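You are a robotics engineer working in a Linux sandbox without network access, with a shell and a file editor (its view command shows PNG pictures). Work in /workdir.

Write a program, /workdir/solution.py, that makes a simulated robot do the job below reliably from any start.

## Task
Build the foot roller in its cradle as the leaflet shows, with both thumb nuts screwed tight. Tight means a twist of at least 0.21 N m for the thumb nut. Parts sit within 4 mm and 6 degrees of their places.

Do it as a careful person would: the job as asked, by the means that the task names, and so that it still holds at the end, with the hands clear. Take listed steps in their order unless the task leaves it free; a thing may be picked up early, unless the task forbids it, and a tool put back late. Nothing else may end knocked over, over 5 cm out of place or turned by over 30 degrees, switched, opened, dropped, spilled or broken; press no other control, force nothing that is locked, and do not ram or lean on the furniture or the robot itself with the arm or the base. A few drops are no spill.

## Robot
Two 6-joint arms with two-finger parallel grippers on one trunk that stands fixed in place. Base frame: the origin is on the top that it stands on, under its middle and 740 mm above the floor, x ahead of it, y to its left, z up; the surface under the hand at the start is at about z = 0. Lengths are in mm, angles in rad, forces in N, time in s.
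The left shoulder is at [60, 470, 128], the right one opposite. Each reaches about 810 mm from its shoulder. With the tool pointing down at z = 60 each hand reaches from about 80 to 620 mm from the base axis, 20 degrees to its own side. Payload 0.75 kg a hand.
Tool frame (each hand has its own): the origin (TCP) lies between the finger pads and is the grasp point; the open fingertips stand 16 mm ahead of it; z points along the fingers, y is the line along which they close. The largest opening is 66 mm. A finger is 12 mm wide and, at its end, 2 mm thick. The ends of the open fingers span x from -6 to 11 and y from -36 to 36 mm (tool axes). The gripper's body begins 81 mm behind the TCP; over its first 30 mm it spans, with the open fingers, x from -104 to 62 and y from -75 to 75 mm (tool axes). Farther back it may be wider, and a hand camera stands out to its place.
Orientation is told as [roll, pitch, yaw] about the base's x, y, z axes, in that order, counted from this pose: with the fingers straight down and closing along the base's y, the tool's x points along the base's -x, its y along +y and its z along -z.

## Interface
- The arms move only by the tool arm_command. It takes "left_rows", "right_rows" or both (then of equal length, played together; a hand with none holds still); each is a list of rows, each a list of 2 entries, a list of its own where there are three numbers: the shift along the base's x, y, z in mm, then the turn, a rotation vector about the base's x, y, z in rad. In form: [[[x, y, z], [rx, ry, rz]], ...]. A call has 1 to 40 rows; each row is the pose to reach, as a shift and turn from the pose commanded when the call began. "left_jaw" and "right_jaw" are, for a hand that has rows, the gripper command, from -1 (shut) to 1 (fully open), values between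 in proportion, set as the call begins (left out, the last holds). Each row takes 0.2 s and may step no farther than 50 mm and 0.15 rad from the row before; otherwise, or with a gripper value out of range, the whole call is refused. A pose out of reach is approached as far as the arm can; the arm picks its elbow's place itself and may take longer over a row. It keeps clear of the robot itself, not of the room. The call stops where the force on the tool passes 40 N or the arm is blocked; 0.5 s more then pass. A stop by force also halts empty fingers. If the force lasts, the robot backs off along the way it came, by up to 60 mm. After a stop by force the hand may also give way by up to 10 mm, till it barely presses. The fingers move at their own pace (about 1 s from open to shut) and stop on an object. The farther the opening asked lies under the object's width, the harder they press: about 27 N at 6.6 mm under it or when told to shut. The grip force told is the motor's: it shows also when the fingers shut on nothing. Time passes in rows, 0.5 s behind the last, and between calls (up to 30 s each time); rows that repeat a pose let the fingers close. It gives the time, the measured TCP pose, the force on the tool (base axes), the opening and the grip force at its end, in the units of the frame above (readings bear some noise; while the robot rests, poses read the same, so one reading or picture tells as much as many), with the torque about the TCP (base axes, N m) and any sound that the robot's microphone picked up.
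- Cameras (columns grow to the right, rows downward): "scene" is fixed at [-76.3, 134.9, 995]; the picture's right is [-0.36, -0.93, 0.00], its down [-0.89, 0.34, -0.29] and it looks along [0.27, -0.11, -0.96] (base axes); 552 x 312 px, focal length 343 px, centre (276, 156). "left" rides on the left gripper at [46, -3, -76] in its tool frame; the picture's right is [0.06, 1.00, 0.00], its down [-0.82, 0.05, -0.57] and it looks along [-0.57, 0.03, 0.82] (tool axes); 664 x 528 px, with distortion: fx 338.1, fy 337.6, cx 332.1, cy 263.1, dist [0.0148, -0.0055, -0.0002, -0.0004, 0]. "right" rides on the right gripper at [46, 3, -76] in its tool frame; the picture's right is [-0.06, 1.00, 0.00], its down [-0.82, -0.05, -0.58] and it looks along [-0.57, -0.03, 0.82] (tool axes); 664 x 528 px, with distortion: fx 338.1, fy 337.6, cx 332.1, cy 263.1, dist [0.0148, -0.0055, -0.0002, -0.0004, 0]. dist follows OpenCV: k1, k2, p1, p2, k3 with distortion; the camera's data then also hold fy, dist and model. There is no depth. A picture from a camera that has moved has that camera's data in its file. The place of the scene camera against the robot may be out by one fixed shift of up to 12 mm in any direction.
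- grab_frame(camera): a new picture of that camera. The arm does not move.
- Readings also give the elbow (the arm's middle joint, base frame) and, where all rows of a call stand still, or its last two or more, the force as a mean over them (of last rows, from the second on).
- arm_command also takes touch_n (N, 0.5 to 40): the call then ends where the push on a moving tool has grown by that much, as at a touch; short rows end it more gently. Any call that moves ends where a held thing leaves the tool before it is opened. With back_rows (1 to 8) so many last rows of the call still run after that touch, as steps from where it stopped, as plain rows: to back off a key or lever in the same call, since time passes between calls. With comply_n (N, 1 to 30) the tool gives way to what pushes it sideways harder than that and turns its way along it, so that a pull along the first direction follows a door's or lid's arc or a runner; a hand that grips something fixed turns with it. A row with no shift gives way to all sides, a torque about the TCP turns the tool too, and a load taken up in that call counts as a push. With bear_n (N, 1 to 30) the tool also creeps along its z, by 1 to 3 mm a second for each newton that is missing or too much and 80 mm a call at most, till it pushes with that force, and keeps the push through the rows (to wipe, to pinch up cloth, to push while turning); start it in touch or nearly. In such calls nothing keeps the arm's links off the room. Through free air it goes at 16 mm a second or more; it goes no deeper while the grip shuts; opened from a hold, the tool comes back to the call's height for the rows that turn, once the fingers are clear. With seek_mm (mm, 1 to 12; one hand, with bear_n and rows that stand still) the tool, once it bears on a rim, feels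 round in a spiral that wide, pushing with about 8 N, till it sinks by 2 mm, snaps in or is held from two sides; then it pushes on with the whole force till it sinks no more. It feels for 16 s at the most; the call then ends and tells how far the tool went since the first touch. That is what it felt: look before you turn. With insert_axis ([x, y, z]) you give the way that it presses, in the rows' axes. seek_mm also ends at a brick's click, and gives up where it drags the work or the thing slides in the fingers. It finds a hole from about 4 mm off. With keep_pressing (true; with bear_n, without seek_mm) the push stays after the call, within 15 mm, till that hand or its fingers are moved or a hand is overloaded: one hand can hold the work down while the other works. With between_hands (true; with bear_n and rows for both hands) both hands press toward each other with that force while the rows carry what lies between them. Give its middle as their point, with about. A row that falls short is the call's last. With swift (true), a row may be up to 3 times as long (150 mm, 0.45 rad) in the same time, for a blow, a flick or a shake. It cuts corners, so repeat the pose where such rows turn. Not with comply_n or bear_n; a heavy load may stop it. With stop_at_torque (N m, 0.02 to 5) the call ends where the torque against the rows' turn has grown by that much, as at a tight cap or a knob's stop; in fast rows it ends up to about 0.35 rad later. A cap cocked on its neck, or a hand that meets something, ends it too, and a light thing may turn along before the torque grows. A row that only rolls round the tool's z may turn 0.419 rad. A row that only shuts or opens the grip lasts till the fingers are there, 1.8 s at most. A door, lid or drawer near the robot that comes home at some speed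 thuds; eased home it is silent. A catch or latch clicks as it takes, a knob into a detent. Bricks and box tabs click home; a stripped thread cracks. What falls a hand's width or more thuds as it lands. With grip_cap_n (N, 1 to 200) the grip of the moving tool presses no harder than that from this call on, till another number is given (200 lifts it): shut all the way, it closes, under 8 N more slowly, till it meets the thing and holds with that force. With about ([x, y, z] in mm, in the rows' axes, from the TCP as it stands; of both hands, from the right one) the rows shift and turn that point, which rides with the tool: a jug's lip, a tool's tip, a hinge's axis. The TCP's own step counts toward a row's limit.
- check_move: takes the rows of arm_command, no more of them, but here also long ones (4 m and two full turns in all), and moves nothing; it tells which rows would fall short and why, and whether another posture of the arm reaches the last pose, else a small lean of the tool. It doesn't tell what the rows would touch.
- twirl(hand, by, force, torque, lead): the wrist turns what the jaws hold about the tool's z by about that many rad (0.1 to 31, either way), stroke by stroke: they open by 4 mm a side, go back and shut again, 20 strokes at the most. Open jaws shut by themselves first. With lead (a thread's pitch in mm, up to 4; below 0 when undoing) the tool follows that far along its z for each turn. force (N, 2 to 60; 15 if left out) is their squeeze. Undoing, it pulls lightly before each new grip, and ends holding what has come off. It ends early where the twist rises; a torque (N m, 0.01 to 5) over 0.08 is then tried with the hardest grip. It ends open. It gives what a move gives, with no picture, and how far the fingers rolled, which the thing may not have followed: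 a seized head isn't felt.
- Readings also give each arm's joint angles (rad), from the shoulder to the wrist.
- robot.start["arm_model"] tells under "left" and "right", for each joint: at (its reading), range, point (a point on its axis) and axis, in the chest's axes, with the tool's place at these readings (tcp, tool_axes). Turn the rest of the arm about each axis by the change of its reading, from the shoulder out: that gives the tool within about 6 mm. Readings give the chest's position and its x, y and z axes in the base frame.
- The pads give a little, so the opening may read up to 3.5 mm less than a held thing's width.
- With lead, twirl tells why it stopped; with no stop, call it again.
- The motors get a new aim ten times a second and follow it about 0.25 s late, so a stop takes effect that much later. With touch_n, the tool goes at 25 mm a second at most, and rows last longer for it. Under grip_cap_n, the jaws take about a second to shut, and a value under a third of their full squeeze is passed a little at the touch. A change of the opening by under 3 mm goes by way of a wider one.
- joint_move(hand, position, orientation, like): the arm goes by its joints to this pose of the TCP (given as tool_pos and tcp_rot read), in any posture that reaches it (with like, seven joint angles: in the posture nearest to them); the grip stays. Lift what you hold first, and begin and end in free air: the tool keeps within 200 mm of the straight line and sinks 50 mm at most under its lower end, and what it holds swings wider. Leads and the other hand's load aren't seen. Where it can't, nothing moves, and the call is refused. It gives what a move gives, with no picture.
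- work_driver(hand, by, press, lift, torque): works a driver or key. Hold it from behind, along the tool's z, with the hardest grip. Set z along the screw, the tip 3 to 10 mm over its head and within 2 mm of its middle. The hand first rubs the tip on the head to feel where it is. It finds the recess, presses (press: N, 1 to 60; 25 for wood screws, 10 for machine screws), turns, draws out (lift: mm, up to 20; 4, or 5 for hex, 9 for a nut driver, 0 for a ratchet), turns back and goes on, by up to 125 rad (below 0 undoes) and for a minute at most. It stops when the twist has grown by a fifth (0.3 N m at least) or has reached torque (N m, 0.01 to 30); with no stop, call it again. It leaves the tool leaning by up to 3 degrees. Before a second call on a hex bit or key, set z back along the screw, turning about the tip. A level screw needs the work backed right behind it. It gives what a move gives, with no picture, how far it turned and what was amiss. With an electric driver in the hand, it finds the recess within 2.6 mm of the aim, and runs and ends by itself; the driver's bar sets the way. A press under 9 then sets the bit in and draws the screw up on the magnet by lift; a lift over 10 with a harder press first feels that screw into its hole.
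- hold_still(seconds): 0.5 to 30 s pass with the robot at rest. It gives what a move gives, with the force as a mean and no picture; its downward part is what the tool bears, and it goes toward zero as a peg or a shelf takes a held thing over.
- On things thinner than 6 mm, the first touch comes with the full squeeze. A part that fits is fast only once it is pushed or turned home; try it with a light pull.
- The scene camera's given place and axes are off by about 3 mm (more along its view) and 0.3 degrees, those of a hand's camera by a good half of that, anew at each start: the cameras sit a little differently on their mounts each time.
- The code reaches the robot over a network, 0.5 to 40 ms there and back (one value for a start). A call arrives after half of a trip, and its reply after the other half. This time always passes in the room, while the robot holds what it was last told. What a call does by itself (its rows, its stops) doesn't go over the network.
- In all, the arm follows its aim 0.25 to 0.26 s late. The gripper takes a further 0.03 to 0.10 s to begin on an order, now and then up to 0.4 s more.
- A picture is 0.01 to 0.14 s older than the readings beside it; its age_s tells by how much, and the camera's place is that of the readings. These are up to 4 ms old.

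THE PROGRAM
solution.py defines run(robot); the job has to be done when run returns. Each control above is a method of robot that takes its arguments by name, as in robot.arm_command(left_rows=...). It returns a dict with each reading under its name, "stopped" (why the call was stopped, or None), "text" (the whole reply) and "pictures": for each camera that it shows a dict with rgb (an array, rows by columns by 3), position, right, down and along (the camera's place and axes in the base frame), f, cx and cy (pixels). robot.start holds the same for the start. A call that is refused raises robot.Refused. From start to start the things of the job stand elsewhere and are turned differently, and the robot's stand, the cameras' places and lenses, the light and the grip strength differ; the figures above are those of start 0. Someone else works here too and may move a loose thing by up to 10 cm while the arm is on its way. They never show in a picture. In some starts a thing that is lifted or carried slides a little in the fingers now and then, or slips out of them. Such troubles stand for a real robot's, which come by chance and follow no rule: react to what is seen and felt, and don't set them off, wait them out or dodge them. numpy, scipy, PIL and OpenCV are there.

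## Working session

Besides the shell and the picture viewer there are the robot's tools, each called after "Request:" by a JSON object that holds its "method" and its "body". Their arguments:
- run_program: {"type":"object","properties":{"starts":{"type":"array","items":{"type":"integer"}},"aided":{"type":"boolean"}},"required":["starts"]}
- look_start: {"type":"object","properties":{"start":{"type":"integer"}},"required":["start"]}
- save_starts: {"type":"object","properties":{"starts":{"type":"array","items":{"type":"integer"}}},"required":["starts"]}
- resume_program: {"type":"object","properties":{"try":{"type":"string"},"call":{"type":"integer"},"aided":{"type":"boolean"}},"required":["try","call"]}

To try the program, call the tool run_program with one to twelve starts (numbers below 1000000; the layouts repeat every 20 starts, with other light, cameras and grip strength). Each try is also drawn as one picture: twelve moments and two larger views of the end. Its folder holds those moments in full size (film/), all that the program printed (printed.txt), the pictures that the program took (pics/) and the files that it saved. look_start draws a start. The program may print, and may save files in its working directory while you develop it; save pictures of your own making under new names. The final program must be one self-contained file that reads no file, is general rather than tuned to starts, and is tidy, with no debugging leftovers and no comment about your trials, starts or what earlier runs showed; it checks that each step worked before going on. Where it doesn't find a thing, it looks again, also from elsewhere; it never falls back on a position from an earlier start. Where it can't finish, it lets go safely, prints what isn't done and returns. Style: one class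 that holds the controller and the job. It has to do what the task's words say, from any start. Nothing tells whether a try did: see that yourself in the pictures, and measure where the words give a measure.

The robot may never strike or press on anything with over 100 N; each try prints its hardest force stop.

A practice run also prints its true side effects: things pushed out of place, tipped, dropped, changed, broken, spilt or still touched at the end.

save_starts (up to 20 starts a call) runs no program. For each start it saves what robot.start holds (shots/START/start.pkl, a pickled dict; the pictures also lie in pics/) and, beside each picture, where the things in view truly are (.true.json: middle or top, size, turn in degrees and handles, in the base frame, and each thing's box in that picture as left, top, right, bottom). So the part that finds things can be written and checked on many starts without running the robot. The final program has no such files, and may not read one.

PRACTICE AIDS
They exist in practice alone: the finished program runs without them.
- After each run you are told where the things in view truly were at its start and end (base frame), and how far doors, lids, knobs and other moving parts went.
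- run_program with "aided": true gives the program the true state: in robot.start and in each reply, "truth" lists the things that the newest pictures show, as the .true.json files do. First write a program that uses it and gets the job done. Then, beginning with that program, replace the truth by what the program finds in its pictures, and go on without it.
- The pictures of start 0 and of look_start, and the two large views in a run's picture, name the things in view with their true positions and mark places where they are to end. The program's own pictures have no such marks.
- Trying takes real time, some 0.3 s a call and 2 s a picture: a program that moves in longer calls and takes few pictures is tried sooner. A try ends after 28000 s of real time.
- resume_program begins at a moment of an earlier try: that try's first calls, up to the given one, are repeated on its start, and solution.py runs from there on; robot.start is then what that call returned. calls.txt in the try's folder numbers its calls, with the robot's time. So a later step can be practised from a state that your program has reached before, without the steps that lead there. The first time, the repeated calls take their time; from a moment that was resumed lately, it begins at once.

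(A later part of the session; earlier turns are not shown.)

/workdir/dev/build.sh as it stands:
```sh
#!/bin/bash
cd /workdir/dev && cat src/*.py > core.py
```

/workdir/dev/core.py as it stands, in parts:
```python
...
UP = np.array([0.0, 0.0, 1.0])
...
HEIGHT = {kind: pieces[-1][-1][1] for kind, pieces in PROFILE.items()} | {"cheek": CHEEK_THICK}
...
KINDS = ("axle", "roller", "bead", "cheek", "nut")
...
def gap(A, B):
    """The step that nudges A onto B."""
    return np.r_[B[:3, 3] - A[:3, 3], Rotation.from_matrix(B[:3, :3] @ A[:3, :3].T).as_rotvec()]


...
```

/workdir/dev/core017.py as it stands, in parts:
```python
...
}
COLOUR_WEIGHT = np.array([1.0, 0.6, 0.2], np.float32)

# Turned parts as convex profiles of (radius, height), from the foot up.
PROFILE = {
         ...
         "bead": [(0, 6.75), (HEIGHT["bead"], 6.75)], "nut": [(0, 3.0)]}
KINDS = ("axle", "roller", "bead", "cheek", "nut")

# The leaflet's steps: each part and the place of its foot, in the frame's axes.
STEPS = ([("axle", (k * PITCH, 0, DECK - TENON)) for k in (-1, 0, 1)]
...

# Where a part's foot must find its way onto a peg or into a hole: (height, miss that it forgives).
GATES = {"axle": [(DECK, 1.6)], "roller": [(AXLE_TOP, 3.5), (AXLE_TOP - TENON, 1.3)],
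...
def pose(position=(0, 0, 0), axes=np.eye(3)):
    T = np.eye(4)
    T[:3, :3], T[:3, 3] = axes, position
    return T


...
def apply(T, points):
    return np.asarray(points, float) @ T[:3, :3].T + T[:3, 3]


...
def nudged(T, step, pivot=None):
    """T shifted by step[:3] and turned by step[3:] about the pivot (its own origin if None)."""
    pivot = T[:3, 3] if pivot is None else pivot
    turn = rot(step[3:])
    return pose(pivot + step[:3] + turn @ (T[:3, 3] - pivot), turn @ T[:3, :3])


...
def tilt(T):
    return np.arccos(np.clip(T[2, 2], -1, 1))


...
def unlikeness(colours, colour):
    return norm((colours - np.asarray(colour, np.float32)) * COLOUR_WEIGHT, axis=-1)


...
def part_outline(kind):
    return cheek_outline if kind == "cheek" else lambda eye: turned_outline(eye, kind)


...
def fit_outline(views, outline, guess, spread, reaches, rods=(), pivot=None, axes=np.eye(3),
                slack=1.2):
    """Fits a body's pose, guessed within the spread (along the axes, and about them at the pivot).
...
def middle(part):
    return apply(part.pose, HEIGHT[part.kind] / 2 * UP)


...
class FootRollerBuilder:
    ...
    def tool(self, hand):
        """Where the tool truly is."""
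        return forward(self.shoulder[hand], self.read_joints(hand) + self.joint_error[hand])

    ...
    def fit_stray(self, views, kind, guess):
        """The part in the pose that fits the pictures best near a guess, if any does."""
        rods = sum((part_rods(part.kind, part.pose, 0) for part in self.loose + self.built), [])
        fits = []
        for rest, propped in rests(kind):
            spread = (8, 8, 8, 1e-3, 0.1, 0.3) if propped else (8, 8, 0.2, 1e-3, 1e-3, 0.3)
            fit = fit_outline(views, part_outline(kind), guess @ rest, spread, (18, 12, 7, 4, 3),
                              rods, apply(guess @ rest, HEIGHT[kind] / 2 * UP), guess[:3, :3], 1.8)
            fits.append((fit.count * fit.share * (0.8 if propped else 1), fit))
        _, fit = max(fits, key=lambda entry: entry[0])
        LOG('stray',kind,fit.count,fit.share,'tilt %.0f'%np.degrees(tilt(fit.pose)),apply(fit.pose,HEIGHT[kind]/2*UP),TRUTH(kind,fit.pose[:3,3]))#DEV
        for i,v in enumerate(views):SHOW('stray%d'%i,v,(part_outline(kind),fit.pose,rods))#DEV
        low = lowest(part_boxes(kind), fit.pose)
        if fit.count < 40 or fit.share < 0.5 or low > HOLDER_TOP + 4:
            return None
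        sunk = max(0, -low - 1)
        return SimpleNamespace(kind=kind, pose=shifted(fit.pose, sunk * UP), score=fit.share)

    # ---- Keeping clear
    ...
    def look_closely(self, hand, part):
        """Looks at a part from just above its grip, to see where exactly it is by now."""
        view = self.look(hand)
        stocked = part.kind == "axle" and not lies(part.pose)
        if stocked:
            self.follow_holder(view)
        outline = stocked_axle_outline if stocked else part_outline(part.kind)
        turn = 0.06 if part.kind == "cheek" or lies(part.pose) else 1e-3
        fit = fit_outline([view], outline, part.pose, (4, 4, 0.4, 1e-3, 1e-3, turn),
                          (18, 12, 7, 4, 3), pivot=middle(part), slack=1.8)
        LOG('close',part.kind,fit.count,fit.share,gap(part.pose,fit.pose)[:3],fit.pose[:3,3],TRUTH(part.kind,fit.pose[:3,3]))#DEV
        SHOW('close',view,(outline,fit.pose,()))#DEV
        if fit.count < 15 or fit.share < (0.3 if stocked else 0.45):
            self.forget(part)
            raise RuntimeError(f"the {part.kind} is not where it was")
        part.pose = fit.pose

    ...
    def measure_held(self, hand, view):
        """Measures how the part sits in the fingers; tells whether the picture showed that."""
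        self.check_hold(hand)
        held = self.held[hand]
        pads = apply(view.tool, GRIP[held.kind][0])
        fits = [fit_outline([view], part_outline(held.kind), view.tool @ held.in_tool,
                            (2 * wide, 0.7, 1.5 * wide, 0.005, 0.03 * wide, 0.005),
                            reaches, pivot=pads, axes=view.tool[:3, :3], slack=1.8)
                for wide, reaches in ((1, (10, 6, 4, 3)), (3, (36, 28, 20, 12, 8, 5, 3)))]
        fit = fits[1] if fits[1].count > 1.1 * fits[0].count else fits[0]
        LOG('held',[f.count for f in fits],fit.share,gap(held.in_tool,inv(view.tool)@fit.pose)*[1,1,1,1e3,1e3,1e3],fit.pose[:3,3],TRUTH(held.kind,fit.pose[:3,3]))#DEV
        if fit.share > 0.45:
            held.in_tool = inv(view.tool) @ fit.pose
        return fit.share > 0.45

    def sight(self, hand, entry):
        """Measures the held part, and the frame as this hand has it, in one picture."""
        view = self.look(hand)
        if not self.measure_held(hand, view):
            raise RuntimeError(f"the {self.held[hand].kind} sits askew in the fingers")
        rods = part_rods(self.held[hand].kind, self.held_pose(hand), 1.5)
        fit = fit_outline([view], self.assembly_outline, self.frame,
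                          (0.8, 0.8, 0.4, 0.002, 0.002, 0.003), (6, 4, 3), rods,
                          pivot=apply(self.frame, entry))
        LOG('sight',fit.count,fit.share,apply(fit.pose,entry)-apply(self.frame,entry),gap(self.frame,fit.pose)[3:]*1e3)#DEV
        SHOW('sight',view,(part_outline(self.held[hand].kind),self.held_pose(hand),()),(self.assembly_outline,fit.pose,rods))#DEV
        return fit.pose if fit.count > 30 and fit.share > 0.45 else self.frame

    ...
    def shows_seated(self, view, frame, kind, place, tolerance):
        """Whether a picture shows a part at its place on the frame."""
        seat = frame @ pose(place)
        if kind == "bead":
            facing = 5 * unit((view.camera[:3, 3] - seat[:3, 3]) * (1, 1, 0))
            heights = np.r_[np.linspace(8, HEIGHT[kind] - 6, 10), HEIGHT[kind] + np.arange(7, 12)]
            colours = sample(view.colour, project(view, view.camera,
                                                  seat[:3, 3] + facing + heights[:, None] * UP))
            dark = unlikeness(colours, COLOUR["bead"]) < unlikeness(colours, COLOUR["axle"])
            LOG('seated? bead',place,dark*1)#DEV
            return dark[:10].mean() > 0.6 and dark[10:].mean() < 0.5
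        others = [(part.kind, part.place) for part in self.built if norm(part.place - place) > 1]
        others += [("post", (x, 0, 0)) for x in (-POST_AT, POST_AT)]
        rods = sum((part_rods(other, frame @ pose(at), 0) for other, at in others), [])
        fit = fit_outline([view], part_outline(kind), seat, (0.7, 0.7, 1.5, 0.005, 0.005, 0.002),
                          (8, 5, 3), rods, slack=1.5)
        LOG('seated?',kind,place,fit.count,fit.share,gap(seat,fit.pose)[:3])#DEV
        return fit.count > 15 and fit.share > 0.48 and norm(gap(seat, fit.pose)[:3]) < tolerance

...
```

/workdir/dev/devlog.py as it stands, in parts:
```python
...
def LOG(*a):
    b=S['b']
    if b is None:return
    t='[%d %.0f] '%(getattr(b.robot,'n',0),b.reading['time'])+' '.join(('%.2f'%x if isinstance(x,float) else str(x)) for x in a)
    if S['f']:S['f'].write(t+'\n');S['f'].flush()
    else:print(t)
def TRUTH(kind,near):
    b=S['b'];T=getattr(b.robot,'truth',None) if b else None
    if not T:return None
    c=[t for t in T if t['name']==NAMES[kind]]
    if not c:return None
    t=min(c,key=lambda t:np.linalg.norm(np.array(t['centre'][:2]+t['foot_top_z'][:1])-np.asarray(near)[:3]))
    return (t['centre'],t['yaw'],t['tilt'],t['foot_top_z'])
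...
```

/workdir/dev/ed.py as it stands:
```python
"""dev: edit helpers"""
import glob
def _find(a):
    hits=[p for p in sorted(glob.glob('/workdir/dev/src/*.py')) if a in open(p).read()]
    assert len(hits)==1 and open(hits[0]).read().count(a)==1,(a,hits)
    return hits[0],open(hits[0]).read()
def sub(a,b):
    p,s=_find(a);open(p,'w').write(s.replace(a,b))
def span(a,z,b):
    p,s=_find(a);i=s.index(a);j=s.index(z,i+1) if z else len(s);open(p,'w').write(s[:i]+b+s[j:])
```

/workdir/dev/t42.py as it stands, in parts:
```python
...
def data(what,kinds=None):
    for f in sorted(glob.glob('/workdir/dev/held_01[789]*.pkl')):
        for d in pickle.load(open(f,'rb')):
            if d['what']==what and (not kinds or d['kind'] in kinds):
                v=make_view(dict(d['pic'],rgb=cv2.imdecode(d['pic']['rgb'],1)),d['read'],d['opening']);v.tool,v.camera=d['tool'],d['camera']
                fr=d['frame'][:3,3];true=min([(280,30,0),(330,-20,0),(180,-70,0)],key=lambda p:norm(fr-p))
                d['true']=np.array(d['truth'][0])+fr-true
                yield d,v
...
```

```bash
cd /workdir/dev && python - <<'EOF'
from ed import *
span('''        fits = [fit_outline([view], part_outline(held.kind), view.tool @ held.in_tool,''','    def sight(','''        fits = []
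        for slide, swing in SLIPS:
            guess = nudged(view.tool @ held.in_tool, np.r_[-slide * UP, swing * view.tool[:3, 1]],
                           pads)
            fit = fit_outline([view], part_outline(held.kind), guess,
                              (1.2, 0.7, 1.5, 0.005, 0.03, 0.005), (12, 8, 6, 5), pivot=pads,
                              axes=view.tool[:3, :3], slack=SLACK[held.kind])
            fits.append((fit.share - 0.05 * bool(slide) - 0.13 * bool(swing), fit))
        _, fit = max(fits, key=lambda entry: entry[0])
        LOG('held',[int(100*f.share) for _,f in fits],fit.share,gap(held.in_tool,inv(view.tool)@fit.pose)*[1,1,1,1e3,1e3,1e3],fit.pose[:3,3],TRUTH(held.kind,fit.pose[:3,3]))#DEV
        if fit.share > 0.6:
            held.in_tool = inv(view.tool) @ fit.pose
        return fit.share > 0.6

''')
sub('''# Where a part's foot must''','''# How a part may have moved in the fingers: (slid down, swung about the pads).
SLIPS = ([(slide, 0) for slide in range(-4, 21, 4)]
         + [(0, swing) for swing in (-0.3, -0.15, 0.15, 0.3)])

# Where a part's foot must''')
sub('''KINDS = ("axle", "roller", "bead", "cheek", "nut")
''','''KINDS = ("axle", "roller", "bead", "cheek", "nut")
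SLACK = dict.fromkeys(KINDS, 1.8) | {"bead": 4.5}       # pixels that a near outline may be off by
''')
sub('''(18, 12, 7, 4, 3), pivot=middle(part), slack=1.8)''','''(18, 12, 7, 5, 5), pivot=middle(part), slack=SLACK[part.kind])''')
sub('(0.3 if stocked else 0.45)','(0.3 if stocked else 0.55)')
span('''            dark = unlikeness(colours''','        others = [(part.kind','''            bare = colours @ BARE_AXLE[:3] + BARE_AXLE[3]
            LOG('seated? bead',place,np.median(bare[:10]),np.median(bare[10:]))#DEV
            return np.median(bare[:10]) < 0 < np.median(bare[10:])
''')
sub('''COLOUR_WEIGHT = np.array([1.0, 0.6, 0.2], np.float32)
''','''COLOUR_WEIGHT = np.array([1.0, 0.6, 0.2], np.float32)
BARE_AXLE = (0.0, 1.0, 0.35, 0.06)      # the plane between an axle's colours and a bead's
''')
EOF
./build.sh; cat > t43.py <<'EOF'
from t42 import *
import collections
class B(FootRollerBuilder):
    def __init__(s):s.held={};s.loose=[];s.last_seen={}
    def check_hold(s,h):pass
    def follow_holder(s,v):pass
b=B();E=collections.defaultdict(list)
import devlog
L=[];core.LOG=lambda *a:L.append(a)
for d,v in data('held'):
    b.held['h']=h=SimpleNamespace(kind=d['kind'],in_tool=d['prior']);ok=b.measure_held('h',v)
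    T=v.tool@h.in_tool;e=v.tool[:3,:3].T@(apply(T,HEIGHT[d['kind']]/2*UP)-d['true']);sh=L[-1][2]
    E[d['kind']].append(np.r_[e,sh*100,np.degrees(tilt(T))-d['truth'][2]])
    if sh<.75 or norm(e[:2])>3 or abs(E[d['kind']][-1][-1])>2.5:print(d['run'][-2:],d['n'],d['kind'],L[-1][1],L[-1][3],E[d['kind']][-1])
for k,e in E.items():e=np.array(e);print(k,len(e),np.median(e,0),e.std(0),np.sort(e[:,3])[:6])
E=collections.defaultdict(list)
for d,v in data('close',['bead','roller','nut','cheek']):
    p=SimpleNamespace(kind=d['kind'],pose=d['prior']);b.look=lambda h:v
    try:b.look_closely('h',p)
    except RuntimeError:print('gone',d['kind'],L[-1][2:4],d['true']-middle(p));continue
    E[d['kind']].append(np.r_[v.tool[:3,:3].T@(middle(p)-d['true']),L[-1][3]*100])
for k,e in E.items():e=np.array(e);print(k,len(e),np.median(e,0),e.std(0),np.sort(e[:,3])[:6])
EOF
python t43.py; cd ..; for f in runs/017_*/log.txt; do awk -v f=$f '/PLAN/{n=0;s=""} / sunk /{n++} /sunk|held|sight/{s=s"\n"substr($0,1,150)} /CHECKPOINT on stud/{if(n>3)print f s}' $f; done
```

```text
41 104 axle [73, 78, 81, 69, 69, 79, 88, 26, 77, 30, 39] [ -5.5   0.6  19.8  -4.  -64.1  -0.4] [-1.9 -0.1 19.6 88.2  3.8]
41 275 bead [29, 48, 55, 85, 88, 87, 88, 43, 53, 57, 33] [  1.7   0.4  13.2   7.7 -22.4  -1.1] [-1.7 -3.3  0.9 88.2  0.1]
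43 95 axle [82, 82, 81, 79, 81, 86, 93, 57, 78, 43, 21] [ -3.8  -0.   20.5   4.2 -66.4  -0.3] [ 0.7  0.4 19.5 93.8  3.2]
44 103 axle [85, 82, 81, 81, 75, 80, 91, 13, 83, 23, 34] [ -4.9  -0.3  20.2  -0.1 -60.2   0. ] [-1.7  0.1 20.1 91.8  3.6]
axle 34 [ 0.2  0.2 -0.4 90.2 -0.1] [0.7 0.6 5.8 4.3 1.1] [82.6 84.  84.3 85.7 86.8 86.9]
roller 49 [ 0.1  0.  -0.1 93.8 -0.2] [0.5 0.5 0.6 3.6 0.5] [83.5 87.5 87.7 88.  89.  89.4]
bead 52 [-0.7  0.2  0.2 91.3  0.2] [0.9 0.6 0.9 3.9 0.8] [82.7 83.1 83.1 85.7 86.2 86.3]
cheek 16 [-0.3  0.1 -0.4 98.5 -0.2] [0.4 0.3 0.7 1.5 0.4] [95.5 95.5 96.3 96.5 97.7 97.7]
nut 37 [ 0.4 -0.3  0.7 92.9  0.1] [0.7 0.7 0.7 6.4 0.6] [81.5 81.5 81.5 84.6 84.6 84.6]
gone nut (0, 0.0) [-26.   69.6   1. ]
gone roller (3, 0.02727272727272727) [43.7 42.4 -0.1]
gone bead (0, 0.0) [ -9.9 -61.6  -0.9]
roller 89 [  1.9  -0.3  -0.  100. ] [1.6 1.3 0.7 1.1] [93.6 95.5 96.4 96.4 97.3 97.3]
bead 71 [ 0.6 -0.4 -0.6 90.1] [1.7 1.8 0.6 4.1] [73.3 78.5 81.2 82.2 83.2 83.2]
cheek 22 [-0.  -0.1 -0.8 99.4] [1.3 1.5 1.  1. ] [96.6 97.3 97.3 98.  98.6 98.6]
nut 63 [  0.7  -0.3   1.1 100. ] [1.4 1.8 0.5 0.5] [ 96.2  98.1 100.  100.  100.  100. ]
runs/017_start41/log.txt
[441 575] held [25, 25] 0.96 [ 0.42  0.65 -0.96 -0.04 -2.07 -0.01] [275.32 -25.7  166.82] ([280.0, -27.0, 177.0], -60.0, 0, [167.0, 188.0])
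[441 575] sight 127 0.88 [ 0.78 -0.26  0.04] [-1.    0.61 -1.66]
[448 582] sunk [0. 0.] [ 0.51  0.09 -1.89] 0.01 13.14 ([281.0, -52.0, 157.0], -60.0, 0, [146.0, 167.0])
[450 583] held [23, 23] 0.88 [ 0.14  0.04 -0.   -0.02 -0.46 -0.  ] [275.7  -51.23 153.51] ([281.0, -53.0, 164.0], -60.0, 1, [153.0, 175.0])
[457 588] sunk [-0.5  0. ] [ 0.39 -0.64 -1.85] 0.02 13.28 ([282.0, -53.0, 157.0], -63.0, 1, [146.0, 167.0])
[459 590] held [23, 23] 0.88 [ 0.57 -0.02  0.02 -0.04 -0.6  -0.  ] [275.37 -51.62 155.38] ([280.0, -53.0, 165.0], -63.0, 1, [154.0, 176.0])
[466 595] sunk [-0.5   0.25] [-0.78  0.4  -1.97] 0.02 15.50 ([281.0, -53.0, 157.0], -63.0, 0, [146.0, 167.0])
[468 597] held [23, 23] 0.88 [ 0.01  0.07 -0.19 -0.06 -1.92  0.  ] [275.81 -51.33 151.62] ([281.0, -53.0, 162.0], -63.0, 0, [151.0, 172.0])
[475 602] sunk [-0.75 -0.5 ] [-0.73  0.11 -1.84] 0.03 13.47 ([281.0, -53.0, 157.0], -62.0, 0, [146.0, 167.0])
[477 603] held [25, 25] 0.96 [-0.36 -0.01 -0.08 -0.05 -3.46  0.  ] [275.91 -50.9  153.59] ([281.0, -52.0, 164.0], -62.0, 0, [153.0, 174.0])
[484 608] sunk [0.5 1. ] [-1.58  0.85 -1.69] 0.03 13.68 ([281.0, -53.0, 157.0], -69.0, 0, [146.0, 167.0])
[486 610] held [25, 24] 0.96 [-0.95  0.07 -0.16 -0.1  -2.68  0.  ] [275.84 -51.62 151.78] ([281.0, -53.0, 162.0], -69.0, 0, [151.0, 172.0])
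[491 614] sunk [0.5 1. ] [ 1.68  1.42 -2.17] 0.02 7.70 ([280.0, -53.0, 156.0], -78.0, 0, [146.0, 167.0])
```

```bash
cd /workdir/dev; ls; wc -l src/*.py; cat build.sh; cat t43.py
```

```text
__pycache__
beadcol.pkl
build.sh
cache_11.pkl
cache_15.pkl
cache_17.pkl
cache_18.pkl
cache_2.pkl
cache_3.pkl
cache_4.pkl
cache_9.pkl
cal.pkl
core.py
core016.py
core017.py
devlog.py
drop.py
e1.py
e2.py
e3.py
ed.py
held_016_start4.pkl
held_017_start40.pkl
held_017_start41.pkl
held_017_start42.pkl
held_017_start43.pkl
held_017_start44.pkl
held_017_start46.pkl
held_017_start47.pkl
held_017_start48.pkl
held_017_start49.pkl
held_017_start50.pkl
held_017_start51.pkl
j.py
j2.py
k0.py
lib0.py
m.py
mont.py
rec.py
res.py
shares.py
sol_dev.py
src
src_013
src_016
sunk.py
t1.py
t10.py
t11.py
t12.py
t13.py
t14.py
t15.py
t16.py
t17.py
t18.py
t19.py
t2.py
t20.py
t21.py
t3.py
t30.py
t30lib.py
t31.py
t32.py
t33.py
t4.py
t40.py
t41.py
t42.py
t43.py
t5.py
t6.py
t7.py
t8.py
t9.py
tc.py
tj.py
tr.py
tw.py
v0.py
  238 src/a_base.py
  371 src/b_vision.py
  190 src/c_room.py
  265 src/d_ctrl.py
  287 src/e_find.py
  270 src/f_handle.py
  320 src/g_job.py
 1941 total
#!/bin/bash
cd /workdir/dev && cat src/*.py > core.py
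from t42 import *
import collections
class B(FootRollerBuilder):
    def __init__(s):s.held={};s.loose=[];s.last_seen={}
    def check_hold(s,h):pass
    def follow_holder(s,v):pass
b=B();E=collections.defaultdict(list)
import devlog
L=[];core.LOG=lambda *a:L.append(a)
for d,v in data('held'):
    b.held['h']=h=SimpleNamespace(kind=d['kind'],in_tool=d['prior']);ok=b.measure_held('h',v)
    T=v.tool@h.in_tool;e=v.tool[:3,:3].T@(apply(T,HEIGHT[d['kind']]/2*UP)-d['true']);sh=L[-1][2]
    E[d['kind']].append(np.r_[e,sh*100,np.degrees(tilt(T))-d['truth'][2]])
    if sh<.75 or norm(e[:2])>3 or abs(E[d['kind']][-1][-1])>2.5:print(d['run'][-2:],d['n'],d['kind'],L[-1][1],L[-1][3],E[d['kind']][-1])
for k,e in E.items():e=np.array(e);print(k,len(e),np.median(e,0),e.std(0),np.sort(e[:,3])[:6])
E=collections.defaultdict(list)
for d,v in data('close',['bead','roller','nut','cheek']):
    p=SimpleNamespace(kind=d['kind'],pose=d['prior']);b.look=lambda h:v
    try:b.look_closely('h',p)
    except RuntimeError:print('gone',d['kind'],L[-1][2:4],d['true']-middle(p));continue
    E[d['kind']].append(np.r_[v.tool[:3,:3].T@(middle(p)-d['true']),L[-1][3]*100])
for k,e in E.items():e=np.array(e);print(k,len(e),np.median(e,0),e.std(0),np.sort(e[:,3])[:6])
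```

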